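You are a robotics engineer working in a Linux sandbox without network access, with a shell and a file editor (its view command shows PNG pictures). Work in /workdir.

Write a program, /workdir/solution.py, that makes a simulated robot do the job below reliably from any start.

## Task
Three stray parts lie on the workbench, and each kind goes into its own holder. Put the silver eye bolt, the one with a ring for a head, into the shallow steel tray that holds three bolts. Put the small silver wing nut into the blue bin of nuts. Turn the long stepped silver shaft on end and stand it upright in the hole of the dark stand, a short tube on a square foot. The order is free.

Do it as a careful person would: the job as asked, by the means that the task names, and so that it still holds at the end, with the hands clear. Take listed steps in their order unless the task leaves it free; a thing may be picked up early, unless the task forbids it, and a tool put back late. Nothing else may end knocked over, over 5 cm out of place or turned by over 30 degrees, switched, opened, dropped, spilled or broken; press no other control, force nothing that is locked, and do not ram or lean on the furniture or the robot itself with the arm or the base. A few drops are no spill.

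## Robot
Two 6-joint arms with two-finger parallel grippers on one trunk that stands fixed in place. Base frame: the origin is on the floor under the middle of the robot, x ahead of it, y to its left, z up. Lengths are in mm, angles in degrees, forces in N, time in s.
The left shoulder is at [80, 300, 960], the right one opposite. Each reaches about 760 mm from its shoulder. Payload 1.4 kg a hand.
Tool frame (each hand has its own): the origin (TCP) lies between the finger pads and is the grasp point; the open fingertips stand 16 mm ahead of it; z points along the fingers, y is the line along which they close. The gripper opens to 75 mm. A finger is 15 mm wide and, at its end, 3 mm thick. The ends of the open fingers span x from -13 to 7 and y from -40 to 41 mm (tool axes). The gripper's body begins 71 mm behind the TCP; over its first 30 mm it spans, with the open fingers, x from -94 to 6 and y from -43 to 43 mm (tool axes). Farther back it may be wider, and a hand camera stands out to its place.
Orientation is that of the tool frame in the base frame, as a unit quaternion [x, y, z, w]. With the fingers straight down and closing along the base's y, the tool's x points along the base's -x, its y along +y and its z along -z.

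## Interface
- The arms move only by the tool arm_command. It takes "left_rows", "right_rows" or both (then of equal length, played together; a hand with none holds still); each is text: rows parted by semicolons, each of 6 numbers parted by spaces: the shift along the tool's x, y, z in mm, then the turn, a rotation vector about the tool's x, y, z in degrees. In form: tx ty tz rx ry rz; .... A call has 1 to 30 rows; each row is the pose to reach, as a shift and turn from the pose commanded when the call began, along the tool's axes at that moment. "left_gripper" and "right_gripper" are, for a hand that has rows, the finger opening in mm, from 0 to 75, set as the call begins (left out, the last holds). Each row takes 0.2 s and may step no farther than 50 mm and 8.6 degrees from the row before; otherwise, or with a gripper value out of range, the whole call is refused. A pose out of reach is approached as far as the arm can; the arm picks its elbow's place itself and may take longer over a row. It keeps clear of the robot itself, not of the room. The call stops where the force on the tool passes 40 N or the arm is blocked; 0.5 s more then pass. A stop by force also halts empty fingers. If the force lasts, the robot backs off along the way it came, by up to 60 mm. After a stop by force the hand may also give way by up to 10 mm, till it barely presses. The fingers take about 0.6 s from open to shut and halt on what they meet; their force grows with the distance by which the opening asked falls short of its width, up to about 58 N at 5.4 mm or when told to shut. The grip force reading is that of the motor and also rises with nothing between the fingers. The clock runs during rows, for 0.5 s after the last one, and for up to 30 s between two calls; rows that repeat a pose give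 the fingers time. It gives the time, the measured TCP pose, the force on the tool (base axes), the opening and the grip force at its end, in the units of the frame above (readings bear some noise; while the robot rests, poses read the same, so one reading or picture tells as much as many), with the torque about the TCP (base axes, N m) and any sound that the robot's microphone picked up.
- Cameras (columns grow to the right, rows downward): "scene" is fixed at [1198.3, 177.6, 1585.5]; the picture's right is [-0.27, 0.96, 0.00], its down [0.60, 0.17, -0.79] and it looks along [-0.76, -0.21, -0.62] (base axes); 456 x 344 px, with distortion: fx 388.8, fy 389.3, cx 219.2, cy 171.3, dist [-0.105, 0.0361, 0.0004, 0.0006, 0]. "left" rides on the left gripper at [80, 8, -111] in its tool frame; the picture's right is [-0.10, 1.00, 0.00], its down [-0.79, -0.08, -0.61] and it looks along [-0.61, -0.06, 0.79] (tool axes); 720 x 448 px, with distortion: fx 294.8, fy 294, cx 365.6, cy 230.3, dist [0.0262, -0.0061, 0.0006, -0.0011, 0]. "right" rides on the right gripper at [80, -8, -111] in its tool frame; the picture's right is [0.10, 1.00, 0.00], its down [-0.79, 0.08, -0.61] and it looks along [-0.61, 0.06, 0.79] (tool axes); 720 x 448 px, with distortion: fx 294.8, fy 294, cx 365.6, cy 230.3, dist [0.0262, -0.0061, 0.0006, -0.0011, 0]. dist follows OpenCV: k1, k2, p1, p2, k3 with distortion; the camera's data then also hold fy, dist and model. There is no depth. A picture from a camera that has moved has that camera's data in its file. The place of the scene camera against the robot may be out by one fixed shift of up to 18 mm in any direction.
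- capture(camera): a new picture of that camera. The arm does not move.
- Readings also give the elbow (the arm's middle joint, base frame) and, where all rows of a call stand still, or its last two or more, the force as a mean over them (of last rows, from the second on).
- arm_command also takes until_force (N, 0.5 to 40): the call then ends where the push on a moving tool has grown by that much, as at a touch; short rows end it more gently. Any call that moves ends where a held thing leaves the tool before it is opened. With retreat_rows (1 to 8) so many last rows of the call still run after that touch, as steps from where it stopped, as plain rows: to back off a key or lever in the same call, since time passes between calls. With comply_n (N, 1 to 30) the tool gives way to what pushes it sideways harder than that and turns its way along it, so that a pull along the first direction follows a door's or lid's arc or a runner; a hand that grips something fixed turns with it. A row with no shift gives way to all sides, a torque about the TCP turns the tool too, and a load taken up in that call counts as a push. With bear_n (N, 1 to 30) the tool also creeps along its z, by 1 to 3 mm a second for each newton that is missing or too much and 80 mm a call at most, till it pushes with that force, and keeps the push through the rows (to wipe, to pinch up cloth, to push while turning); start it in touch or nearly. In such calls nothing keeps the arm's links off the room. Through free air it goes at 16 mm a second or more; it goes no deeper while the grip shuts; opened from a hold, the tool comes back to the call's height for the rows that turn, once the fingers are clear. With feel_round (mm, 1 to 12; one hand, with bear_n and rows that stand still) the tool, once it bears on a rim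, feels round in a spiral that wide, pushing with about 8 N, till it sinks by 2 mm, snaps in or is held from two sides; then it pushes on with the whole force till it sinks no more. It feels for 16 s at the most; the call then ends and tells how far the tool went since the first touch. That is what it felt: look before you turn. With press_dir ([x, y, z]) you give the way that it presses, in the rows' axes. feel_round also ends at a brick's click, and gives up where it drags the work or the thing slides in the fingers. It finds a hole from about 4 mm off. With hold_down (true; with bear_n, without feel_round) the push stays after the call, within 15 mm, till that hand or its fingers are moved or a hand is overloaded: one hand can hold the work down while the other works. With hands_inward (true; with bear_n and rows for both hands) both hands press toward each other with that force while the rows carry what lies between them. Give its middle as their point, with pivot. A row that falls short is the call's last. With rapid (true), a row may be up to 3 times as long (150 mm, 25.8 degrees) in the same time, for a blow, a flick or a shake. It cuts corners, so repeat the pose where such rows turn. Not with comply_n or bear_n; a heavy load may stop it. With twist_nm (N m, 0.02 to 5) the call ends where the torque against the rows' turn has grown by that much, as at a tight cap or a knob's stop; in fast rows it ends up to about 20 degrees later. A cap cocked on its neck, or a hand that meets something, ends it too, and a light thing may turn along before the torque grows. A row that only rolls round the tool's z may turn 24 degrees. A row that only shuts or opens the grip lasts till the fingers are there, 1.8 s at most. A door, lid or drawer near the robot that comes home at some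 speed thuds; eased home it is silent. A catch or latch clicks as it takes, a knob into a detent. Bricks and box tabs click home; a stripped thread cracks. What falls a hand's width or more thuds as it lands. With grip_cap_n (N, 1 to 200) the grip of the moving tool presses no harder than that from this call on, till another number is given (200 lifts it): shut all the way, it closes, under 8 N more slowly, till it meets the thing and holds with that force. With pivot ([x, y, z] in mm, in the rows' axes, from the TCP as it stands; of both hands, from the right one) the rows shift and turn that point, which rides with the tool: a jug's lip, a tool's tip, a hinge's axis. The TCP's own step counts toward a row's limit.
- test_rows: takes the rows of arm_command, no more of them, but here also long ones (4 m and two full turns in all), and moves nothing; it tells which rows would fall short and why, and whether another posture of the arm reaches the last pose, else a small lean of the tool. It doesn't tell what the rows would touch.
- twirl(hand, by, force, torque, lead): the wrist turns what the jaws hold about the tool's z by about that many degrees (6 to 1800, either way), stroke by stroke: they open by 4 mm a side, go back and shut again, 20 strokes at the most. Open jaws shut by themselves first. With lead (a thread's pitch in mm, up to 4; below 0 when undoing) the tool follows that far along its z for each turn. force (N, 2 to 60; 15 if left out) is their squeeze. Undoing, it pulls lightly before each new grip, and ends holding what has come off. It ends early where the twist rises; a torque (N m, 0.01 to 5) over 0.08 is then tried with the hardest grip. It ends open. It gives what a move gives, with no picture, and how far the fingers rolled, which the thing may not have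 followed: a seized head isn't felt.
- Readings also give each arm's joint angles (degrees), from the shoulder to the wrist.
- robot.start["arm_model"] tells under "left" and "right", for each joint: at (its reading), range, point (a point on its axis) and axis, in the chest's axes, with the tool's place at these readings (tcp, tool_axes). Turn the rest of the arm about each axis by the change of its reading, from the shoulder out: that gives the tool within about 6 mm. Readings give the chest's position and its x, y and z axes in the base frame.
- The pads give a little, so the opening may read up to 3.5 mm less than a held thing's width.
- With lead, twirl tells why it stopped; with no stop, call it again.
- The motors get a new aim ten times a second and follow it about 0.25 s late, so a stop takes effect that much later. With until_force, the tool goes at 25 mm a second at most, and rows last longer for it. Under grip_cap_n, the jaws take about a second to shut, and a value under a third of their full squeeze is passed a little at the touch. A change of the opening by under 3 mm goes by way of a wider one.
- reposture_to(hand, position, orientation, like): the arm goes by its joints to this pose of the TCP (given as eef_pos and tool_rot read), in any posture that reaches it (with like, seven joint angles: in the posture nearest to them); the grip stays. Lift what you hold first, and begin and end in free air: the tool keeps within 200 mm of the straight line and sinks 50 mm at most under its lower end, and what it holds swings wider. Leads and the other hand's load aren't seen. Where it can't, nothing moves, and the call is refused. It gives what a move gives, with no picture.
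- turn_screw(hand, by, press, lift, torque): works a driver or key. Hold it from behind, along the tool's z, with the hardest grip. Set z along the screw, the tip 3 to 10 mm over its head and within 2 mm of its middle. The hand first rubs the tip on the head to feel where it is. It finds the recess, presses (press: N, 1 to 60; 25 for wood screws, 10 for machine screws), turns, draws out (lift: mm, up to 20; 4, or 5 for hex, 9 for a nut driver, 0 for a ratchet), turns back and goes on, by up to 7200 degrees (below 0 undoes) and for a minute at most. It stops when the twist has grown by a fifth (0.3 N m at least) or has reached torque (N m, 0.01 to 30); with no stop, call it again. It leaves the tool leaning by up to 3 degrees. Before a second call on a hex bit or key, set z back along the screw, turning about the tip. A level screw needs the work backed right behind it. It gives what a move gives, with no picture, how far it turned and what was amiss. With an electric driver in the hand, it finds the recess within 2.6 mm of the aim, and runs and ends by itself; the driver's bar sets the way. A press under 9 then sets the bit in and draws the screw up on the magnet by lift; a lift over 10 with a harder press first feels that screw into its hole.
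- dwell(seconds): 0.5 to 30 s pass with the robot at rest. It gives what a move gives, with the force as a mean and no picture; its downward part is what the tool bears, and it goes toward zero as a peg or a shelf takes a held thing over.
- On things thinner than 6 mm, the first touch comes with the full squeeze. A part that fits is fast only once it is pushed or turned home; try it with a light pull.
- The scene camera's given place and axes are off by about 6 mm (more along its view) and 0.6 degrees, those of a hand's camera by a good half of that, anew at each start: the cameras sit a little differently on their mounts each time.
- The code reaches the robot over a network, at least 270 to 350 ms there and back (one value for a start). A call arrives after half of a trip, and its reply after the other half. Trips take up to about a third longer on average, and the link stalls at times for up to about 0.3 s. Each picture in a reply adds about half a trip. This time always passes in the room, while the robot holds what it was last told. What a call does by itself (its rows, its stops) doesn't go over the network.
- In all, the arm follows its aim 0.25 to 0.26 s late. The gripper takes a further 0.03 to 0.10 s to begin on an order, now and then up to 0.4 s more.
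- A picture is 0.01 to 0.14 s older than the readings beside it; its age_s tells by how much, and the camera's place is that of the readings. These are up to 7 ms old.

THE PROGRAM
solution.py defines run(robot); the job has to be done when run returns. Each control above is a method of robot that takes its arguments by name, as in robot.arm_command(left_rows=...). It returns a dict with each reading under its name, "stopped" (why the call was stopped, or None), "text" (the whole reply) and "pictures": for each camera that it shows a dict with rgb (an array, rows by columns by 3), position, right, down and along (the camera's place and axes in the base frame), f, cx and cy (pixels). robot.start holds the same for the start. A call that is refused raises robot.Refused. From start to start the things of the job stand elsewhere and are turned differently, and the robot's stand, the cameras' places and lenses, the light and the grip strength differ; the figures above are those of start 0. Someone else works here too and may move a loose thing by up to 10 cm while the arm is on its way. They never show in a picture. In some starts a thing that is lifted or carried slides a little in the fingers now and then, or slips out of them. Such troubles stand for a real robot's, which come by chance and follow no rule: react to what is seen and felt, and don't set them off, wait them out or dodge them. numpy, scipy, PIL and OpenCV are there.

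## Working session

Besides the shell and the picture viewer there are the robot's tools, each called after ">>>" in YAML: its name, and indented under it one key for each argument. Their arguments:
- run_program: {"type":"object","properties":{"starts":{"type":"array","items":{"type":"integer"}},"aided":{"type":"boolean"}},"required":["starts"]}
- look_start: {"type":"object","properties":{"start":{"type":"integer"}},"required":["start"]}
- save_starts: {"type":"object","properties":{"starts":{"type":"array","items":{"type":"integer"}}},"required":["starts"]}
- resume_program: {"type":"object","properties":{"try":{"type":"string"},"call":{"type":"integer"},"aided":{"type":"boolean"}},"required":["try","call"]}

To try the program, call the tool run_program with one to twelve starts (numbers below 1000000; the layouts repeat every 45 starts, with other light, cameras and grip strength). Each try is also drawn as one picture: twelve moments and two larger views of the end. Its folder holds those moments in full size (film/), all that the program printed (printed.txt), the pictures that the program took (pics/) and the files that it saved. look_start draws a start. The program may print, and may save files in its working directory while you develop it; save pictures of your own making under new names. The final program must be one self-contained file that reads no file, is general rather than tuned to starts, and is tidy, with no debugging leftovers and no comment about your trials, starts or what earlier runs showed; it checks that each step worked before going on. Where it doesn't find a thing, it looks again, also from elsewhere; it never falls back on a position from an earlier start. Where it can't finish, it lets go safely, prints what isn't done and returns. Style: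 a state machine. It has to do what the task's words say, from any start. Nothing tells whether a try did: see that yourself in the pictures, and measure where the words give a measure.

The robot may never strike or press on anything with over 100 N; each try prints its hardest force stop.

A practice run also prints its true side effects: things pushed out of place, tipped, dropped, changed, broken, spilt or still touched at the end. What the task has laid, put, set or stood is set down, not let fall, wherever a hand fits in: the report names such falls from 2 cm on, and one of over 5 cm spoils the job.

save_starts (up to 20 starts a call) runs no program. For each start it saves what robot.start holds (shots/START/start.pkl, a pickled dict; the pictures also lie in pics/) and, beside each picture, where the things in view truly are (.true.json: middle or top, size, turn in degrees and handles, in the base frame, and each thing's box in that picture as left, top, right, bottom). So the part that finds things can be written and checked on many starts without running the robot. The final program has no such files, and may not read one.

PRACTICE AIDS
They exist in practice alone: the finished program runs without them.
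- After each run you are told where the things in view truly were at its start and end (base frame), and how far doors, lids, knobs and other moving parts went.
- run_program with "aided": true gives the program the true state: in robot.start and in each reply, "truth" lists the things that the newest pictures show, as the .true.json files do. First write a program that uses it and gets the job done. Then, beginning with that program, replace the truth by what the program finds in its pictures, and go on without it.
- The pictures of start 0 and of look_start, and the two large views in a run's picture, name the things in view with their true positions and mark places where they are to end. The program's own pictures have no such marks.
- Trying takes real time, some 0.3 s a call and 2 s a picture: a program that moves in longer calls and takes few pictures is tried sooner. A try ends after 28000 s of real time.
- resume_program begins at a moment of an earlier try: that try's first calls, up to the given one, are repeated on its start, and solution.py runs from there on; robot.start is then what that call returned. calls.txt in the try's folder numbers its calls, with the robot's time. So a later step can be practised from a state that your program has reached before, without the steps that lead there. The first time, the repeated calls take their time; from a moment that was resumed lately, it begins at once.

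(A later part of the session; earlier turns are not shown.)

```bash
cd /workdir && wc -l src/*.py && cat src/70_job.py
```

```text
    21 src/00_head.py
    88 src/10_geometry.py
   166 src/20_arm.py
   161 src/25_shapes.py
   251 src/30_views.py
   298 src/40_things.py
   394 src/50_plan.py
   154 src/60_motion.py
   118 src/65_world.py
   641 src/70_job.py
  2292 total
# ---------------------------------------------------------------- the job

SURVEY = ((440, 300, 32, 0), (440, 130, 34, 0), (540, 140, 42, -70), (560, 260, 42, 80))
PARKED = (380, 330, 25, 0)
MOST_PLANS, MOST_FAULTS, MOST_STOPS = 12, 5, 15
WORTH_A_DRAW = 5


@dataclass(eq=False)
class Move:
    """One use of a hand: its grip on a thing, then the place in the holder or the shift over the bench."""
    choice: np.ndarray
    cost: float
    hand: Hand
    pinch: Pinch
    name: str
    to_holder: bool = False

    @property
    def at_full_reach(self):
        """Whether the stand is so far that the shaft must be gripped no deeper than planned."""
        return self.to_holder and self.name == "shaft" and seating(self.choice[REST])[2] > 4


class Job:
    """The state machine: each state is a method that returns the next state.

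    A part goes through plan, approach, grasp and lift, and then through carry, lay and check_box
    or through raise_shaft, sight, align, insert, stand and check_stand. Where that is out of
    reach, drag or set_aside first bring the part or the bin to a better place.
    """

    def __init__(self, robot):
        self.hands = [Hand(robot, side) for side in SIDES]
        self.world = World(robot, self.hands)
        self.waiting, self.undone = ["eye bolt", "wing nut", "shaft"], []
        self.put_off, self.drawn = set(), False
        self.part = self.holder = self.move = self.hand = None
        self.source = self.target = self.place = self.spot = self.way = None
        self.plans = self.faults = self.stops = 0
        self.sights, self.stations = [], []
        self.after_stop = self.survey

    def run(self):
        state = self.rise
        while state is not None:
            log("STATE", state.__name__, self.part)
            try:
                state = state()
            except (Stopped, ArithmeticError, LookupError, ValueError, cv2.error) as reason:
                log("TROUBLE", traceback.format_exc())
                print(f"The step {state.__name__} broke off: {reason}")
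                self.stops += 1
                if self.stops >= 2 * MOST_STOPS:
                    break
                state = self.recover if self.stops < MOST_STOPS else self.abandon
        self.undone += [f"the {part} is not in the {HOLDERS[part]}: too many steps broke off"
                        for part in [self.part, *self.waiting] if part]
        print("Not done: " + "; ".join(self.undone) if self.undone else "All three parts are in their holders.")

    # ------------------------------------------------------------ moving and looking

    def partner(self, hand):
        return self.hands[hand is self.hands[0]]

    def planner(self, hand, without=None, moved=None):
        """A planner for a hand, whose partner will be parked unless it holds something."""
        partner = self.partner(hand)
        balls = partner.arm.balls(partner.tool if partner.held else self.post(partner, *PARKED), OPEN)
        floor = max([BENCH, *self.world.lost.values()])
        return Planner(hand.arm, self.world.obstacles(without, moved), balls, self.world.bench, floor)

    def post(self, hand, x, y, tilt, roll):
        """A pose high over the bench, given for the left hand and mirrored for the right."""
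        mirror = 1 if hand.side == "left" else -1
        place = np.array([x, y * mirror, BENCH + 220])
        heading = np.degrees(np.arctan2(*(place - hand.arm.base)[1::-1]))
        return Frame(place, attitude(heading, tilt) @ turn(2, roll * mirror))

    def go(self, hand, tool, opening):
        widest = max(hand.width, opening or 0)
        path, clear = self.planner(hand).route(hand.goal, hand.arm.true_joints(tool), widest, hand.held)
        if not clear:
            raise Stopped(f"there is no clear way for the {hand.side} hand")
        hand.trim = np.zeros(6)
        hand.follow(path, 20 if hand.held else 35, opening)

    def park(self, hand):
        tool = self.post(hand, *PARKED)
        if length(hand.tool.origin - tool.origin) > 40:
            self.go(hand, tool, None if hand.held else OPEN)

    def travel(self, hand, tool, opening=None):
        if self.partner(hand).held is None:
            self.park(self.partner(hand))
        self.go(hand, tool, opening)

    def back_off(self, hand, height=70):
        hand.move(self.planner(hand).way_out(hand.tool, hand.width, hand.held, height)[1:])

    def descend(self, hand, way):
        """Goes down a way in stages, settles over its end and touches down; gives by how much it stays too high."""
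        rise = way.origin[1, 2] - way.origin[0, 2]
        near = way[0].nudged(way[0].change_to(way[1]) * 12 / rise) if rise > 12 else way[2]
        hand.move(way[-2:3:-1])
        hand.correct()
        hand.move(way[3:1:-1])
        hand.correct()
        hand.move(near, 10)
        hand.settle()
        log("near", hand.miss())
        for push in (2, 7, 13, 19):
            hand.move(raised(way[0], -push), 5)
            high = hand.tool.origin[2] - way.origin[0, 2]
            log("touch", push, high, hand.miss())
            if high < 1.5:
                break
        return high

    def release(self, opening):
        """Eases the grip first, so that the fingers flick nothing away."""
        self.hand.fingers(self.hand.width + 4)
        self.hand.held = None
        self.hand.fingers(opening)

    def holds(self):
        return self.hand.held is not None and self.move.pinch.widths[0] < self.hand.width < self.move.pinch.widths[1]

    def peek(self, points, distance, slope, earlier=()):
        """A new view of some points, by whichever free hand gets the best one."""
        options = [(*self.planner(hand).viewpoint(hand.goal, points, distance, slope, earlier), hand)
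                   for hand in self.hands if hand.held is None]
        tool, cost, hand = min(options, key=lambda option: option[1])
        log("peek", hand.side, tool.origin, cost)
        if cost > HOPELESS:
            return self.world.look()
        self.travel(hand, tool, OPEN)
        return self.world.look(hand)

    def inspect(self, thing, earlier=()):
        return self.peek(thing.balls[0][::4], 170 + thing.shape.reach, 60, earlier)

    def tour(self):
        """Pictures of the whole bench from the free hands and the scene camera."""
        views = []
        for hand in self.hands:
            if hand.held is None:
                for place in SURVEY:
                    self.travel(hand, self.post(hand, *place), OPEN)
                    views.append(self.world.look(hand))
                self.park(hand)
        return views + [self.world.look()]

    def relocate(self, name, around, views=()):
        """Finds a thing that is not where it was, first nearby and then all over the bench; True if it is found."""
        self.world.lose(name)
        for hand in self.hands:
            if hand.held:
                self.park(hand)
        views = [*views, self.world.look()]
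        ring = np.r_[around[:2], BENCH + 5] + level_ring(0, 0, 60)[::6]
        for attempt in range(3):
            views.append(self.peek(ring, 280, 60, views))
            if attempt and self.world.search(name, views, around):
                return True
        return self.world.search(name, self.tour())

    def doubt(self, name, views=()):
        """Looks anew for a thing that seems to have moved; a false alarm makes the later checks of it more lenient."""
        known = self.world.things[name]
        found = self.relocate(name, known.centre, views)
        false_alarm = found and apart(known, self.world.things[name]) < 3
        self.world.slack[name] = self.world.slack[name] + 0.4 if false_alarm else 1.0
        return found

    # ------------------------------------------------------------ choosing a move

    def direct_move(self):
        part, holder = self.world.things[self.part], self.world.things[self.holder]
        moves = [Move(*self.planner(hand, self.part).job(part, holder), hand, PINCHES[self.part], self.part, True)
                 for hand in self.hands]
        return min(moves, key=lambda move: move.cost)

    def shift_move(self, direct):
        """A move that brings the part to where a hand can take it to its holder, if that beats the direct move."""
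        part, holder = self.world.things[self.part], self.world.things[self.holder]
        planners = {hand: self.planner(hand, self.part) for hand in self.hands}
        ideals = {taker: taker.ideals(part, holder) for taker in planners.values()}
        ease = {taker: min(cost for grip, cost in ideals[taker]) for taker in ideals}
        best, least = direct, min(direct.cost - 1, 2 * HOPELESS)
        for taker in sorted(ideals, key=lambda taker: ease[taker] + length(part.centre - taker.arm.base) / 400):
            if ease[taker] < min(least, HOPELESS) and (best is direct or least > 1.5 * SOUND):
                moves = [Move(*planners[hand].shift(part, pinch, taker, ideals[taker]), hand, pinch, self.part)
                         for hand in self.hands for pinch in planners[hand].pinches(part)]
                move = min(moves, key=lambda move: move.cost)
                log("shift", taker.arm.side, ease[taker], move.hand.side, move.choice, move.cost)
                if move.cost < min(least, HOPELESS):
                    total = move.cost + taker.job(Thing(part.shape, slide(part.pose, move.choice[REST])), holder)[1]
                    best, least = (move, total) if total < least else (best, least)
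        return best

    def bin_trouble(self, box):
        """How much harder it gets to grip the part, or to lay it into the bin, with the bin at this place."""
        part, pinch = self.world.things[self.part], PINCHES[self.part]
        planners = [self.planner(hand, self.part, box) for hand in self.hands]
        held = grip_poses(part, pinch, np.array(pinch.ideals[0], float))[1]
        laying = min(planner.place(held, box)[1] for planner in planners) if self.holder == "bin" else 0
        gripping = min(planner.grips(part, way)[2] for planner, way in product(planners, SHIFT_PINCHES[self.part]))
        return laying + max(gripping - SOUND, 0)

    def draw_move(self):
        """A move that draws the bin a little nearer or out of the part's way, where that is worth it; or None."""
        box = self.world.things["bin"]
        now = self.bin_trouble(box)
        if now < WORTH_A_DRAW:
            return None
        planners = {hand: self.planner(hand, "bin") for hand in self.hands}
        nearest = min(planners.values(), key=lambda planner: length(planner.arm.base - box.centre))
        shifts = [(shift, cost + self.bin_trouble(Thing(BIN, slide(box.pose, shift))))
                  for shift, cost in nearest.draws(box) if cost < SOUND]
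        moves = []
        for shift, trouble in sorted(shifts, key=lambda pair: pair[1])[:3]:
            for hand, pinch in product(self.hands, SHIFT_PINCHES["bin"]):
                choice, cost = planners[hand].draw(box, pinch, shift)
                moves.append(Move(choice, trouble + cost / 2, hand, pinch, "bin"))
        log("draw", now, *[f"{shift.round()}:{trouble:.1f}" for shift, trouble in shifts], *[move.cost for move in moves])
        return min((move for move in moves if move.cost + 2 < now), key=lambda move: move.cost, default=None)

    # ------------------------------------------------------------ states: survey and plan

    def rise(self):
        """Lifts both hands to where their cameras overlook the bench."""
        for hand in self.hands:
            hand.move(Frame(hand.tool.origin + (-40, 0, 110), hand.tool.axes @ turn(1, -6)), 35)
        return self.survey

    def survey(self):
        """Finds the parts, their holders, what lies in those, and the bench's free room."""
        views = self.tour()
        for name in SHAPES:
            if not self.world.search(name, views):
                self.relocate(name, np.reshape(AREA, (2, 2)).mean(1))
        for name in self.world.inside:
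            if name in self.world.things:
                self.world.list_contents(name)
        self.world.bench = Bench(views, self.world.things.values())
        return self.choose

    def choose(self):
        """Turns to the next part."""
        self.part, self.plans = self.waiting.pop(0) if self.waiting else None, 0
        self.holder = HOLDERS.get(self.part)
        return self.plan if self.part else self.finish

    def give_up(self, reason):
        self.undone.append(f"the {self.part} is not in the {self.holder}: {reason}")
        return self.choose

    def plan(self):
        """Checks that the holders stand where they did, looks again for what is missing and chooses the next move."""
        self.after_stop = self.plan
        self.plans += 1
        if self.plans > MOST_PLANS:
            return self.give_up("too many tries failed")
        view = self.world.look()
        for name in HOLDERS.values():
            if name in self.world.things and self.world.unmoved(name, view) is False:
                self.doubt(name)
        for name in (self.part, self.holder):
            if name not in self.world.things and not self.world.search(name, self.tour()):
                return self.give_up(f"the {name} was not found")
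        move = self.direct_move()
        log("direct", move.hand.side, move.choice, move.cost)
        if move.cost > SOUND:
            move = self.shift_move(move)
        if move.cost > WORTH_A_DRAW and self.part != "shaft" and "bin" in self.world.things and not self.drawn:
            move = self.draw_move() or move
        if move.cost > 2 * SOUND and self.waiting and self.part not in self.put_off:
            self.put_off.add(self.part)
            self.waiting.append(self.part)
            return self.choose
        if move.cost > HOPELESS:
            return self.give_up("no hand can get at it")
        self.move, self.hand, self.faults = move, move.hand, 0
        return self.approach

    # ------------------------------------------------------------ states: taking and shifting

    def way_to_grip(self):
        move = self.move
        tool, held = grip_poses(self.world.things[move.name], move.pinch, move.choice[GRIP])[:2]
        return self.planner(self.hand, move.name).way_out(tool, move.pinch.opening, None, 60), held

    def approach(self):
        """Hovers over the thing and makes sure that it still lies there, from elsewhere if it is hidden."""
        name = self.move.name
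        self.travel(self.hand, self.way_to_grip()[0][-1], OPEN)
        view = self.world.look(self.hand)
        verdict = self.world.in_place(name, view)
        if verdict is None:
            view = self.inspect(self.world.things[name])
            verdict = self.world.confirm(name, view)
            self.travel(self.hand, self.way_to_grip()[0][-1], OPEN)
< truncated lines 315-337 >
...ove.choice[REST] if move.to_holder else None
                self.target = None if move.to_holder else slide(self.source, move.choice[REST])
                return self.drag if held.shape in (SHAFT, BIN) and not move.to_holder else self.lift
            self.release(move.pinch.opening)
        hand.move(self.way)
        return self.look_for

    def drag(self):
        """Slides the shaft or the bin over the bench to its better place."""
        hand = self.hand
        self.drawn |= hand.held.shape is BIN
        hand.bear(hand.held.shape.weight / 3)
        hand.move(self.target @ hand.held.pose.inverse(), 5)
        for _ in range(6):
            hand.steady()
            log("drag", hand.miss())
            if length(hand.miss()[:2]) < 3:
                break
            hand.correct(0.7, (1, 1, 0, 0, 0, 0.5))
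            hand.follow([hand.goal], 5)
        hand.steady()
        return self.let_lie

    def lift(self):
        """Lifts the thing and makes sure that it came along."""
        hand = self.hand
        if hand.held.shape.weight:
            hand.bear(hand.held.shape.weight)
        hand.move(self.planner(hand).way_out(self.way[0], hand.width, hand.held, 60)[1:], 10)
        if not self.holds():
            return self.recover
        return self.set_aside if not self.move.to_holder else self.raise_shaft if self.holder == "stand" else self.carry

    def set_aside(self):
        """Carries the part to its target on the bench and lowers it there."""
        hand = self.hand
        way = self.planner(hand).way_out(self.target @ hand.held.pose.inverse(), self.move.pinch.opening, hand.held, 60)
        self.travel(hand, way[-1])
        if not self.holds():
            return self.recover
        self.descend(hand, way)
        if hand.weight:
            hand.bear(0.0)
        return self.let_lie

    def put_back(self):
        """Makes the place that the part came from its target."""
        self.target = self.source
        self.plans += 2
        return self.set_aside

    def let_lie(self):
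        """Lets go of a thing that rests on the bench and looks where it lies."""
        hand, name = self.hand, self.move.name
        thing = hand.held.at(hand.tool)
        thing.pose = on_bench(*thing.centre[:2], thing.pose.yaw) @ Frame(np.multiply(thing.shape.centre, (-1, -1, 0)))
        self.spot, hand.weight = thing.centre, 0.0
        hand.relax()
        self.release(self.move.pinch.opening)
        self.back_off(hand)
        self.world.things[name] = thing
        views = [self.world.look(hand)]
        views.append(self.inspect(thing, views))
        views.append(self.world.look())
        self.world.keep(name, fit(thing, views, self.world.others(name)))
        log("lies", self.world.things[name])
        if self.world.things[name].match < thing.shape.least_match:
            self.relocate(name, self.spot, views)
        return self.plan

    # ------------------------------------------------------------ states: into the tray or the bin

    def way_to_box(self):
        hand, box = self.hand, self.world.things[self.holder]
        planner = self.planner(hand)
        self.place, cost = planner.place(hand.held, box, self.place)
        if cost > SOUND:
            self.place, cost = min((self.place, cost), planner.place(hand.held, box), key=lambda place: place[1])
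        log("place", self.place, cost)
        tool = planner.placing(hand.held, box, self.place[None])[0][0]
        top = box.balls[0][:, 2].max() + 35
        return planner.way_out(tool, self.move.pinch.loose, hand.held, max(top - lowest_tip(tool, 0), 45)), cost

    def carry(self):
        """Brings the part over its box and makes sure of both; a bolt that is not held as planned is gripped anew."""
        hand = self.hand
        way, cost = self.way_to_box()
        if cost > HOPELESS:
            return self.put_back
        self.travel(hand, way[-1])
        view = self.world.look(hand)
        if not self.holds():
            return self.recover
        if self.part == "eye bolt" and self.plans < MOST_PLANS / 2 and hangs_askew(hand.held.at(hand.tool), view):
            return self.put_back
        if self.world.in_place(self.holder, view) is False:
            self.place = None
            return self.again(self.carry) if self.doubt(self.holder, [view]) else self.put_back
        return self.lay

    def lay(self):
        """Lowers the part to the floor of its box and lets go; if something is in the way, it tries elsewhere."""
        hand, box = self.hand, self.world.things[self.holder]
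        way = self.way_to_box()[0]
        hand.move(way[-1])
        high = self.descend(hand, way)
        part = hand.held.at(hand.tool)
        drop = part.centre[2] - part.shape.centre[2] - BENCH - box.shape.floor[2]
        log("drop", drop)
        if self.holds() and (drop > 46 or (high > 9 and drop > 18 + 12 * self.faults)):
            hand.move(way[1:])
            self.world.inside[self.holder].append(Thing(HEX_NUT, box.pose.inverse() @ Frame(part.centre - drop * UP)))
            self.place = None
            return self.again(self.carry)
        self.spot, self.after_stop = part.centre, self.check_box
        self.release(self.move.pinch.loose)
        hand.move(way[1:], 10)
        return self.check_box

    def check_box(self):
        """Looks into the box for the part, from one side after another."""
        box, views = self.world.things[self.holder], []
        local = box.pose.inverse().place(self.spot[None])[0]
        inner = box.shape.floor[:2] - 25
        spot = box.pose.place(np.r_[np.clip(local[:2], -inner, inner), 10][None])[0]
        for radius in (15, 25, 40):
            views.append(self.peek(spot + level_ring(0, 0, radius)[::8], 170 + radius, 70, views))
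            if self.world.lies_in(self.part, self.holder, views, self.spot):
                return self.choose
        return self.plan if self.relocate(self.part, spot, views) else self.give_up("it was not seen there")

    # ------------------------------------------------------------ states: into the stand

    def shaft_tool(self, height):
        """The tool's pose with the shaft upright at a height over the bottom of the hole."""
        heading, rest, lean = seating(self.place)
        return upright(self.world.things["stand"], heading, height, lean) @ self.hand.held.pose.inverse()

    def foot(self):
        """Where the held shaft's round end is, from the middle of the hole's bottom."""
        shaft = self.hand.held.at(self.hand.tool)
        return (shaft.pose @ SHAFT_FOOT).origin - self.world.things["stand"].pose.origin - HOLE_BOTTOM * UP

    def reaches_stand(self):
        self.place, cost = self.planner(self.hand).place(self.hand.held, self.world.things["stand"])
        log("stand", self.place, cost)
        return cost < HOPELESS

    def side_views(self, views):
        """These views and a new one of the scene camera, all anchored on the stand."""
        stand, others = self.world.things["stand"], self.world.others("stand")
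        return [anchored(view, stand, others) for view in (*views, self.world.look())]

    def raise_shaft(self):
        """Turns the shaft on end over the stand."""
        hand = self.hand
        if not self.reaches_stand():
            return self.put_back
        self.travel(hand, self.shaft_tool(HOLE_DEPTH + 35))
        hand.correct(share=np.ones(6))
        hand.move(self.shaft_tool(HOLE_DEPTH + 20))
        hand.settle(2, 3)
        self.sights = []
        return self.sight if self.holds() else self.recover

    def sight(self):
        """Looks from two sides with the other hand, to see the stand and how the shaft now hangs in the grip."""
        hand, stand = self.hand, self.world.things["stand"]
        points = [stand.pose.place(level_ring(0, z, radius)[::8]) for z, radius in ((8, 35), (47, 24))]
        points = np.vstack([*points, stand.pose.origin + np.outer((60, 80, 100, 125, 150), UP)])
        self.stations = []
        for _ in range(2):
            self.sights.append(self.peek(points, 230, 25, self.sights[-3:]))
            self.stations.append(self.partner(hand).tool)
        views = self.sights[-2:]
        if not any([self.world.confirm("stand", view) for view in views]):
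            return self.again(self.raise_shaft) if self.doubt("stand", views) else self.put_back
        views = self.side_views(views)
        seen = fit_held(hand.held, hand.tool, views)
        log("hanging", seen.match, hand.held.at(hand.tool).pose.change_to(seen.pose))
        if seen.match < HELD_MATCH:
            return self.again(self.sight)
        hand.held = seen.at(hand.tool.inverse())
        if not self.reaches_stand():
            return self.put_back
        change = hand.tool.change_to(self.shaft_tool(HOLE_DEPTH + 20))
        return self.align if length(change[:3]) < 30 and length(change[3:]) < 10 else self.again(self.raise_shaft)

    def align(self):
        """Brings the shaft in line with the hole, till the views from both sides show it there."""
        hand, helper = self.hand, self.partner(self.hand)
        for _ in range(4):
            if self.planner(hand).strain(self.shaft_tool(HOLE_DEPTH)) > 6 and not self.reaches_stand():
                return self.put_back
            hand.move(self.shaft_tool(HOLE_DEPTH + 8), 8)
            hand.settle(1.0, 5)
            views = []
            for station in sorted(self.stations, key=lambda station: length(station.origin - helper.tool.origin)):
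                self.travel(helper, station)
                views.append(self.world.look(helper, calibrate=False))
            seen = fit_upright(hand.held.at(hand.tool), self.side_views(views))
            log("over", hand.miss(), seen.match, hand.held.at(hand.tool).pose.change_to(seen.pose))
            if seen.match < HELD_MATCH:
                return self.again(self.sight)
            hand.held = seen.at(hand.tool.inverse())
            log("foot", self.foot())
            if length(self.foot()[:2]) < 1.2:
                break
        return self.insert

    def insert(self):
        """Lets the shaft sink under a part of its own weight; if it stays on the rim, it is lifted and aimed anew."""
        hand = self.hand
        self.park(self.partner(hand))
        hand.move(self.shaft_tool(HOLE_DEPTH - 4), 6)
        for side, load in ((1, 1.3), (-1, 2.3)):
            if self.foot()[2] > HOLE_DEPTH - 7:
                hand.bear(SHAFT.weight - load)
                log("enter", self.foot())
            if self.foot()[2] > HOLE_DEPTH - 7:
                hand.tremble(side)
                log("tremble", self.foot())
        hand.weight = SHAFT.weight
        if self.foot()[2] < HOLE_DEPTH - 7:
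            rest = seating(self.place)[1]
            hand.move(self.shaft_tool(rest - 2), 6)
            for _ in range(4):
                log("down", self.foot())
                if self.foot()[2] < rest + 2:
                    break
                hand.correct(0.8, (0, 0, 1, 0, 0, 0))
                hand.follow([hand.goal], 6)
            if self.foot()[2] < min(max(rest, MOST_SLIDE) + 6 + 3 * self.faults, max(29, rest + 2)):
                return self.stand
        hand.move(self.shaft_tool(HOLE_DEPTH + 15), 8)
        hand.settle(2, 2)
        return self.again(self.sight if self.faults % 2 else self.align)

    def stand(self):
        """Lets go of the shaft in the hole, after resting it on the bottom where the hand can go that low."""
        hand = self.hand
        if seating(self.place)[1] < 5:
            hand.bear(0.0)
            hand.relax()
            log("borne", self.foot())
        self.world.things["shaft"] = Thing(SHAFT, upright(self.world.things["stand"], 0.0, 0.0))
        self.after_stop, hand.held, hand.weight = self.check_stand, None, 0.0
        hand.fingers(OPEN)
        hand.relax()
        hand.move(hand.tool.shifted(hand.tool.axes[:, 2] * (-60, -60, 0) + 10 * UP), 12)
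        return self.check_stand

    def check_stand(self):
        """Looks whether the shaft stands upright on the bottom of the hole."""
        guess, views = self.world.things["shaft"], []
        self.park(self.hand)
        for _ in range(3):
            views.append(self.peek(guess.balls[0][::4], 300, 30, views))
            seen = fit_upright(guess, self.side_views(views))
            off = (guess.pose @ SHAFT_FOOT).change_to(seen.pose @ SHAFT_FOOT)
            log("standing", seen.match, off)
            if seen.match > HELD_MATCH and length(off[:3]) < 7 and length(off[3:]) < 6:
                return self.choose
        return self.plan if self.relocate("shaft", guess.centre, views) else self.give_up("it was not seen there")

    # ------------------------------------------------------------ states: troubles and the end

    def again(self, state):
        """Another try with the part in hand; after too many it is put back and gripped anew."""
        self.faults += 1
        return state if self.faults <= MOST_FAULTS else self.put_back

    def recover(self):
        """Steadies the arms after a stop or a slip; what is still held is put back."""
        if self.hand is not None and self.hand.held is not None and not self.holds():
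            self.spot, self.hand.held, self.hand.weight = self.hand.tool.origin, None, 0.0
        for hand in self.hands:
            hand.resume()
        if self.hand is not None and self.hand.held is not None:
            thing = self.hand.held.at(self.hand.tool)
            if thing.centre[2] - thing.shape.centre[2] < BENCH + 8:
                return self.let_lie
            self.back_off(self.hand, 50)
            return self.put_back
        for hand in self.hands:
            if hand.tool.origin[2] < BENCH + 150:
                hand.fingers(min(hand.width + 15, OPEN))
                self.back_off(hand)
        return self.after_stop

    def look_for(self):
        """Looks for the thing of the last move on the bench, and then in its box if it was lost over that."""
        box = self.world.things.get(self.holder) if self.holder in self.world.inside else None
        if self.relocate(self.move.name, self.spot) or self.move.name != self.part or box is None:
            return self.plan
        return self.check_box if length((self.spot - box.centre)[:2]) < box.shape.reach + 20 else self.plan

    def abandon(self):
        """Lowers what is still held as far as it goes and lets go of it."""
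        for hand in self.hands:
            hand.resume()
            if hand.held is not None:
                if self.stops == MOST_STOPS:
                    hand.move(raised(hand.tool, BENCH - hand.held.at(hand.tool).balls[0][:, 2].min()), 8)
                hand.bear(0.0)
                self.release(OPEN)

    def finish(self):
        """Takes both hands clear of the work."""
        self.after_stop = self.finish
        for hand in self.hands:
            self.park(hand)


def run(robot):
    Job(robot).run()
```

```bash
cd /workdir && cat src/50_plan.py
```

```text
# ---------------------------------------------------------------- planning

@dataclass(eq=False)
class Pinch:
    """How a thing may be gripped across the x axis of a site on it, and which grips suit its job best.

    A choice of grip holds the place along that axis, heading, tilt, bank and how far the tool stays back.
    The fields give the opening before and the widths in the grip, the limits of the choice, and an extra cost
    for a risky grip, which is also made lightly, lest it flick the thing away.
    """
    opening: float
    widths: tuple
    along: tuple
    bite: float
    askew: float
    bank: float = 0.0
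    back: float = 0.0
    ideals: tuple = ((8, 0, 28, 0, 0), (8, 180, 28, 0, 0), (8, 0, 44, 0, 0), (8, 180, 44, 0, 0))
    site: Frame = Frame()
    risk: float = 0.0

    @property
    def ranges(self):
        return [self.along, (-90, 270), (-35, 50), (-self.bank, self.bank), (0, self.back)]

    @property
    def loose(self):
        return self.widths[1] + 6

    @property
    def force(self):
        return LIGHT_FORCE if self.risk else FULL_FORCE


PINCHES = {
    "eye bolt": Pinch(40, (4, 10), (5, 22), 12, 27),
    "wing nut": Pinch(44, (7, 16), (0, 0), 9, 32),
    "shaft": Pinch(46, (23, 38), (-8, 3), 1, 2, 10, 7, (
        (2, 180, -8, 0, 0), (2, 180, -8, -3, 0), (-2, 180, -3, -2, 4), (-8, 180, 6, -2, 7), (-8, 180, -1, -2, 7)))}
SHIFT_PINCHES = {
    "eye bolt": [PINCHES["eye bolt"], Pinch(24, (4, 10), (0, 30), 12, 15, 25, risk=3)]
    + [Pinch(50, (27, 36), (0, 0), 12, 8, site=Frame((-26.3, 0, 0), turn(2, yaw)), risk=2) for yaw in (-30, 0, 30)],
    "wing nut": [PINCHES["wing nut"], Pinch(24, (7, 16), (0, 0), 9, 12, 25, risk=3),
                 Pinch(56, (30, 43), (0, 0), 9, 8, site=Frame(axes=turn(2, 90)), risk=3)],
    "shaft": [PINCHES["shaft"], Pinch(42, (21, 28), (58, 80), 2, 3, 15)],
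    "bin": [Pinch(44, (1, 8), (-half, half), 6, 3, 3, site=Frame((x, y, 113), turn(2, yaw)))
            for x, y, yaw, half in ((0, 114, 0, 48), (72, 0, 90, 85), (-72, 0, 90, 85))]}
HOLDERS = {"eye bolt": "tray", "wing nut": "bin", "shaft": "stand"}
GRIP, REST = np.s_[..., :5], np.s_[..., 5:]
HOLE_BOTTOM, HOLE_DEPTH, HOLE_PLAY = 8.0, 40.0, 2.6
MOST_SLIDE, SAFE_LEAN, MOST_LEAN = 17.0, 9.0, 14.0
SOUND, HOPELESS = 8.0, 40.0
DRAW, DRAW_TURN = 33.0, 19.0
IN_PICTURE = (1.1, 0.7)


def attitude(heading, tilt, bank=0.0):
    """Axes of a tool that points down, tilted towards a heading and banked about it."""
    return turn(2, heading) @ turn(0, bank) @ turn(1, 180 - tilt)


def lowest_tip(tools, opening):
    tips = np.array([(x, side * (opening / 2 + 2), 16) for x in (-8, 5.5) for side in (1, -1)])
    return tools.place(tips)[..., 2].min(-1)


def raised(frames, heights):
    return frames.shifted(np.multiply.outer(heights, UP))


def shortfall(value, wanted, unit):
    return (np.maximum(wanted - value, 0) / unit) ** 2


def upright(stand, heading, height, lean=0.0):
    """Poses of the shaft with its round end at a height over the bottom of the stand's hole, leant to the heading."""
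    hole = Frame(stand.pose.origin, turn(2, heading) @ turn(1, 90 + lean))
    return raised(hole, HOLE_BOTTOM + height) @ SHAFT_FOOT.inverse()


def seating(choice):
    """Heading, way left to slide and lean of the shaft as it is let go; the more it leans, the less deep it gets."""
    lean = np.clip(choice[..., 2], 0, MOST_LEAN)
    rest = np.maximum(np.clip(choice[..., 1], 0, MOST_SLIDE), HOLE_DEPTH - HOLE_PLAY / np.radians(lean + 0.01))
    return choice[..., 0], rest, lean


def grip_poses(thing, pinch, choice):
    """Tool poses for choices of grip, the thing as it then lies in the tool, and the cost of each."""
    along, heading, tilt, bank, back = np.moveaxis(choice, -1, 0)
    along, back = np.clip(along, *pinch.along), np.clip(back, 0, pinch.back)
    bank = np.clip(bank, -pinch.bank, pinch.bank)
    straight = np.round(heading / 180) * 180
    middle = np.stack(np.broadcast_arrays(along, *thing.shape.centre[1:]), -1)
    behind = Frame(np.multiply.outer(-pinch.bite - back, UP))
    tools = [thing.pose @ pinch.site @ Frame(middle, attitude(angle, tilt, bank)) @ behind
             for angle in (heading, straight)]
    rise = np.maximum(thing.pose.origin[..., 2] - lowest_tip(tools[0], pinch.opening), 0)
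    cost = ((heading - straight) / pinch.askew) ** 4 + (tilt / 42) ** 4
    cost += (rise / 4) ** 2 + (bank / 15) ** 2 + (back / 8) ** 2 + pinch.risk
    return raised(tools[0], rise), Thing(thing.shape, raised(tools[1], rise).inverse() @ thing.pose), cost


class Planner:
    """Rates and chooses the poses and paths of one arm among the things and the other arm.

    Paths and viewpoints also keep above a floor: the bench, or the top of things whose place is not known.
    """

    def __init__(self, arm, things, other_arm, bench, floor):
        self.arm, self.other_arm, self.bench, self.floor = arm, other_arm, bench, floor
        self.obstacles = [Thing(replace(thing.shape, solids=thing.shape.solids[1:]), thing.pose)
                          if thing.shape in CONTENTS else thing for thing in things]
        self.random = np.random.default_rng(0)

    def gaps(self, middles, radii):
        """Distances of balls from the nearest thing, as far as they are small."""
        low = middles[..., 2] - radii < BENCH + 240
        points = middles[low]
        nearest = np.full(len(points), 80.0)
        for thing in self.obstacles:
            near = np.flatnonzero(abs(points[:, 0] - thing.pose.origin[0]) < thing.shape.reach + 45)
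            near = near[abs(points[near, 1] - thing.pose.origin[1]) < thing.shape.reach + 45]
            nearest[near] = np.minimum(nearest[near], thing.distance(points[near]))
        gaps = np.full(low.shape, 80.0)
        gaps[low] = nearest
        return gaps - radii

    def strain(self, tools):
        return shortfall(self.arm.slack(tools), 7, 2.2)

    def cost(self, tools, opening, loads=()):
        """Cost of working poses, with loads given as balls, for nearness to things and to the joints' limits."""
        cost = self.strain(tools)
        fair = cost < 12
        middles, radii = self.arm.balls(tools[fair], opening)
        gaps = [np.minimum(self.gaps(middles, radii), middles[..., 2] - BENCH - radii + 14 * (radii < 5))]
        gaps = np.concatenate(gaps + [self.gaps(places[fair], sizes) for places, sizes in loads], -1)
        crowding = shortfall(gaps, 11, 4) + 3 * np.maximum(3 - gaps, 0)
        cost[fair] += np.minimum((crowding ** 3).sum(-1) ** (1 / 3), 100)
        return cost + 100 * ~fair

    def clearances(self, tools, opening, held=None):
        """Least distances of the arm and its load from the things, from the floor and from the other arm."""
        middles, radii = self.arm.balls(tools, opening, held)
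        floor = np.where(middles[..., 0] + radii > AREA[0], self.floor, BENCH)
        stout, (others, sizes) = (radii > 10) | (radii < 2), self.other_arm
        between = [(length(middles[..., stout, :] - other) - radii[stout]).min(-1) - size - 15
                   for other, size in zip(others, sizes) if not 2 <= size <= 10]
        over_floor = middles[..., 2] - floor - radii
        return np.array([self.gaps(middles, radii).min(-1), over_floor.min(-1), np.min(between, 0)])

    def scatter(self, ranges, count):
        low, high = np.array(ranges, float).T
        return self.random.uniform(low, high, (count, len(low))), (high - low) / 9

    def taking(self, part, pinch, choice):
        tools, held, cost = grip_poses(part, pinch, choice)
        tips = Arm.HAND[Arm.HAND[:, 3] < 3]
        *closing, (places, radii) = [(tools.place(tips[:, :3] + np.outer(tips[:, 4], (0, width, 0))), tips[:, 3])
                                     for width in np.linspace(pinch.widths[0], pinch.opening, 4)]
        cost += shortfall((part.distance(places) - radii).min(-1), 7, 1.5)
        return tools, held, cost + self.cost(tools, pinch.opening, closing)

    def laying(self, held, box, choice):
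        """Tool poses that lay a held part into a box, for choices of x, y, heading, tilt, bank and fall."""
        shape, opening = held.shape, PINCHES[held.shape.name].loose
        x, y = np.clip(choice[:, :2], 15 - box.shape.floor[:2], box.shape.floor[:2] - 15).T
        heading, tilt, bank, fall = choice[:, 2:].T
        floor = box.pose.origin[2] + box.shape.floor[2]
        tools = Frame(box.pose.place(np.c_[x, y, x * 0]), attitude(heading, tilt, bank))
        tools = tools.shifted(tools.origin - held.at(tools).centre)
        middles, radii = held.at(tools).balls
        lowest = np.minimum(lowest_tip(tools, opening) + 2, (middles[..., 2] - radii).min(-1))
        tools = raised(tools, floor + np.maximum(fall, 0) - lowest)
        part = held.at(tools)
        drop = part.centre[:, 2] - floor - shape.centre[2]
        flat = Frame(part.centre - np.outer(drop, UP), turn(2, part.pose.yaw)) @ Frame(-np.array(shape.centre))
        cost = shortfall(-drop, 0, 14) + (bank / 45) ** 2
        return tools, cost + self.cost(tools, opening, [part.balls, Thing(shape, flat).balls])

    def standing(self, held, stand, choice):
        """Tool poses that stand the held shaft in its hole, for choices of seating."""
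        heading, rest, lean = seating(choice)
        tools = upright(stand, heading, rest, lean) @ held.pose.inverse()
        hover = raised(tools, HOLE_DEPTH + 10 - rest)
        cost = rest / 8 + lean / 3 + (lean / 5) ** 2 + shortfall(SAFE_LEAN, lean, 2.2)
        cost += (self.arm.joints(tools)[:, 4] / 60) ** 2
        return tools, cost + self.cost(tools, PINCHES["shaft"].opening) + self.strain(hover)

    def placing(self, held, holder, choice):
        """Tool poses that put a held part into its holder, and their cost."""
        return (self.standing if holder.shape is STAND else self.laying)(held, holder, choice)

    def place_choices(self, holder):
        if holder.shape is STAND:
            return self.scatter([(0, 360), (-10, MOST_SLIDE), (-SAFE_LEAN, MOST_LEAN + 1)], 6000)
        x, y = holder.shape.floor[:2] - 15
        return self.scatter([(-x, x), (-y, y), (-130, 130), (-25, 60), (-40, 40), (-20, 40)], 15000)

    def place(self, held, holder, near=None):
        """The best choice for putting a held part into its holder, anywhere or near a given one, and its cost."""
        tries, spread = self.place_choices(holder)
        if near is not None:
            tries, spread = near + self.random.standard_normal((300, len(near))) * spread / 6, spread / 4
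        return evolve(lambda choice: self.placing(held, holder, choice)[1], tries, spread, 9, 20, 20)

    def grips(self, thing, pinch):
        """A hundred promising choices of grip, the best first, their spread and their least cost."""
        def cost(choice):
            return self.taking(thing, pinch, choice)[2]

        tries, spread = self.scatter(pinch.ranges, 4000)
        tries[:, 1] = np.round(tries[:, 1] / 180) * 180 + self.random.normal(0, pinch.askew, len(tries))
        spread[1] = pinch.askew / 2
        tries = tries[np.argsort(cost(tries))[:90]]
        best, least = evolve(cost, tries, spread, 5, 8)
        return np.vstack([np.tile(best, (10, 1)), tries]), spread, least

    def ideals(self, part, holder):
        """The ideal grips on a part, each with the cost of putting the part so held into its holder."""
        pinch = PINCHES[part.shape.name]
        grips = np.array(pinch.ideals, float)
        return [(grip, self.place(grip_poses(part, pinch, grip)[1], holder)[1]) for grip in grips]

    def job(self, part, holder):
        """The best choices of grip and of place for bringing a part to its holder, and their cost."""
        pinch = PINCHES[part.shape.name]

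        def whole(choice):
            held, cost = self.taking(part, pinch, choice[GRIP])[1:]
            torque = part.shape.weight * (choice[:, 0] - part.shape.centre[0])
            return cost + (torque / 60) ** 2 + self.placing(held, holder, choice[REST])[1]

        grips, grip_spread, least = self.grips(part, pinch)
        if least > HOPELESS:
            return None, np.inf
        places, spread = self.place_choices(holder)
        which = np.arange(len(places)) % len(grips)
        held, costs = self.taking(part, pinch, grips)[1:]
        costs = costs[which] + self.placing(Thing(part.shape, held.pose[which]), holder, places)[1]
        tries = np.c_[grips[which], places][np.argsort(costs)[:40]]
        return evolve(whole, tries, np.r_[grip_spread, spread], 11, 30, 20)

    def pinches(self, part):
        """The two best ways of gripping a part in order to shift it."""
        return sorted(SHIFT_PINCHES[part.shape.name], key=lambda pinch: self.grips(part, pinch)[2])[:2]

    def shift(self, part, pinch, taker, ideals):
        """The best choices of grip and of x, y and yaw for moving a part to where the taker grips it well."""
        dragged, final = part.shape is SHAFT, PINCHES[part.shape.name]
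        least_rest = min(rest for grip, rest in ideals)
        ideals = [(grip, rest - least_rest) for grip, rest in ideals if rest < least_rest + 4]

        def whole(choice):
            held, cost = self.taking(part, pinch, choice[GRIP])[1:]
            there = Thing(part.shape, slide(part.pose, choice[REST]))
            cost += self.cost(there.pose @ held.pose.inverse(), pinch.opening, [there.balls])
            cost += np.min([taker.taking(there, final, np.tile(grip, (len(choice), 1)))[2] + rest
                            for grip, rest in ideals], 0)
            margin = self.bench.margin(there.balls[0]).min(-1)
            cost += shortfall(margin, 25 if dragged else 35, 8) + shortfall(margin, 14, 0.5)
            for share in (0.25, 0.5, 0.75) if dragged else ():
                passing = Thing(part.shape, slide(part.pose, choice[REST] * share))
                cost += shortfall(self.gaps(*passing.balls).min(-1), 0, 1)
            return cost + length(choice[REST] * (1, 1, 2)) / (40 if dragged else 200)

        grips, grip_spread, least = self.grips(part, pinch)
        if least > HOPELESS:
            return None, np.inf
        most = np.array((90, 120, 50) if dragged else (150, 220, 90))
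        moves, spread = self.scatter(np.c_[-most, most], 2000)
        moves *= self.random.uniform(0.2, 1, (len(moves), 1))
        tries = np.c_[grips[np.arange(len(moves)) % len(grips)], moves]
        return evolve(whole, tries, np.r_[grip_spread, spread], 9, 15, 20)

    def draws(self, box):
        """Small moves of a box by x, y and yaw, each with a cost for its turn and for the room that it takes."""
        def room(move):
            poses = slide(box.pose, np.outer((0.5, 1), move))
            gaps = [Thing(box.shape, poses).distance(thing.balls[0]) - thing.balls[1]
                    for thing in self.obstacles if thing.shape is not HEX_NUT]
            return min(np.hstack(gaps).min(), self.bench.margin(Thing(box.shape, poses).balls[0]).min() + 10)

        toward = (self.arm.base - box.centre) * (1, 1, 0)
        moves = [turn(2, bearing) @ toward * DRAW / length(toward) + yaw * UP
                 for bearing, yaw in product(range(0, 360, 60), (-DRAW_TURN, 0, DRAW_TURN))]
        wanted = min(room(np.zeros(3)), 8)
        return [(move, shortfall(room(move), wanted, 2) + abs(move[2]) / 20) for move in moves]

    def draw(self, box, pinch, move):
        """The best choice of grip for sliding a box by x, y and yaw, and its cost."""
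        there = Thing(box.shape, slide(box.pose, move))

        def whole(choice):
            tools, held, cost = self.taking(box, pinch, choice)
            middles, radii = self.arm.balls(tools, pinch.opening)
            cost += shortfall((box.distance(middles) - radii).min(-1), 10, 3)
            return cost + self.cost(there.pose @ held.pose.inverse(), pinch.opening)

        choice, cost = evolve(whole, *self.grips(box, pinch)[:2], 8)
        return np.r_[choice, move], cost

    def way_out(self, tool, opening, held, height):
        """Tool poses from a working pose up by a height, along the roomiest of several ways.

        A load is kept from the bench's edge, the farther the higher it is, in case it slips.
        """
        back, lean, inward = table((0, 0.4, 0.8), (0, 0.06, 0.12, 0.2), (0, 0.5, 1) if held else (0,))
        steps = np.linspace(0, height, 9)[:, None, None]
        outward = (tool.origin - self.arm.base) * (1, 1, 0)
        backward = tool.axes[:, 2] * (1, 1, 0) / min(tool.axes[2, 2], -0.5)
        way = UP + np.outer(back, backward) + np.outer(inward, (1, 0, 0))
        swing = steps * np.outer(lean, np.cross(outward / length(outward), UP))
        tools = Frame(tool.origin + steps * way, spin(swing.reshape(-1, 3)).reshape(9, -1, 3, 3) @ tool.axes)
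        cost = self.cost(tools, opening, [held.at(tools).balls] if held else [])
        if held and not held.shape.weight:
            cost += shortfall(held.at(tools).centre[..., 0] - self.bench.edge, 25 + steps[..., 0], 25)
        return tools[:, np.argmin(cost.mean(0) + lean + 0.2 * abs(back - 0.4) + 0.4 * inward)]

    def route(self, start, end, opening, held):
        """Corners of a path between two joint vectors, and whether it is clear.

        It is lifted at the shoulder as far as is needed, and takes other detours where that is not enough.
        """
        def corners(detours):
            path = np.tile([start, start, end, end], (len(detours), 1, 1))
            low = np.minimum(self.arm.limits[:, 0] + 5, path[:, 1:3])
            high = np.maximum(self.arm.limits[:, 1] - 5, path[:, 1:3])
            path[:, 1:3] = np.clip(path[:, 1:3] + detours.reshape(-1, 2, 6), low, high)
            return path

        def survey(detours):
            path = corners(detours)
            legs = travel_between(path[:, :-1], path[:, 1:]) + 1e-6
            run = np.linspace(0, legs.sum(-1), 33)[..., None] - legs.cumsum(-1) + legs
            q = start + (np.clip(run / legs, 0, 1)[..., None] * np.diff(path, axis=1)).sum(-2)
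            return self.clearances(self.arm.true_tool(q), opening, held), legs.sum(-1)

        def cost(detours):
            gaps, way = survey(detours)
            return (shortfall(gaps, 35, 8) + shortfall(gaps, 15, 1)).sum(0).mean(0) * (1 + way / 200) + way / 300

        def is_clear(detour, wanted):
            gaps = survey(detour[None])[0][..., 0]
            log("route", detour, gaps.min(1), gaps[:, 0], gaps[:, -1])
            return all(gaps.min(1) > np.minimum(gaps[:, [0, -1]].min(1) - 3, wanted))

        tries = np.zeros((36, 12))
        tries[:, 1], tries[:, 7] = table(*[(0, -4, -9, -15, -22, -30)] * 2)
        detour = tries[cost(tries).argmin()]
        if not is_clear(detour, 20):
            spread = np.tile((12, 10, 15, 25, 20, 35), 2)
            tries = np.vstack([tries, detour + self.random.standard_normal((150, 12)) * spread])
            detour = evolve(cost, tries, spread / 2, 5, 6, 15)[0]
        return corners(detour[None])[0, 1:], is_clear(detour, 6)

    def viewpoint(self, start, points, distance, slope, earlier):
        """A tool pose near a start from which the camera sees some points, and its cost.

        The view is about that far and steep, and unlike the earlier ones.
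        """
        middle = points.mean(0)

        def cameras(choice):
            bearing, steep, far, roll, up, side = choice.T
            sight = turn(2, bearing) @ turn(1, 90 + steep)
            aside = turn(2, roll) @ turn(0, -np.clip(up, 12, 26)) @ turn(1, np.clip(side, -25, 25))
            return Frame(middle - sight[..., 2] * far[:, None], sight @ aside)

        def cost(choice):
            camera = cameras(choice)
            tools = camera @ self.arm.seat().inverse()
            cost = self.strain(tools) + ((choice[:, 1] - slope) / 25) ** 2 + ((choice[:, 2] - distance) / 80) ** 2
            cost += travel_between(start, self.arm.joints(tools)) / 500
            sight = (camera.origin - middle) / abs(choice[:, 2:3])
            for view in earlier:
                before = view.camera.origin - middle
                cost += 5 * np.exp(4 * (sight @ before / length(before) - 1))
            fair = np.argsort(cost)[:400]
            eyes = camera.origin[fair, None]
            rays = (points - eyes) @ camera.axes[fair]
            hidden = [thing.hides(points + 0 * eyes, eyes) & (thing.distance(points) > 1) for thing in self.obstacles]
            hidden = np.any([*hidden, (abs(rays[..., :2]) > rays[..., 2:] * IN_PICTURE).any(-1)], 0).mean(-1)
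            others, sizes = self.other_arm
            beside = length(np.cross(others - middle, sight[fair, None])) - sizes
            hidden += np.any((beside < 10) & (sight[fair] @ (others - middle).T > 45), -1)
            cost[fair] += 15 * hidden + shortfall(self.clearances(tools[fair], OPEN).min(0), 35, 6) - 1000
            return cost + 1000

        ranges = [(-130, 130), (10, 88), (distance - 50, distance + 150), (-180, 180), (12, 26), (-25, 25)]
        tries, spread = self.scatter(ranges, 8000)
        choice, least = evolve(cost, tries, spread / 2, 4, 8, 20)
        return cameras(choice[None])[0] @ self.arm.seat().inverse(), least
```

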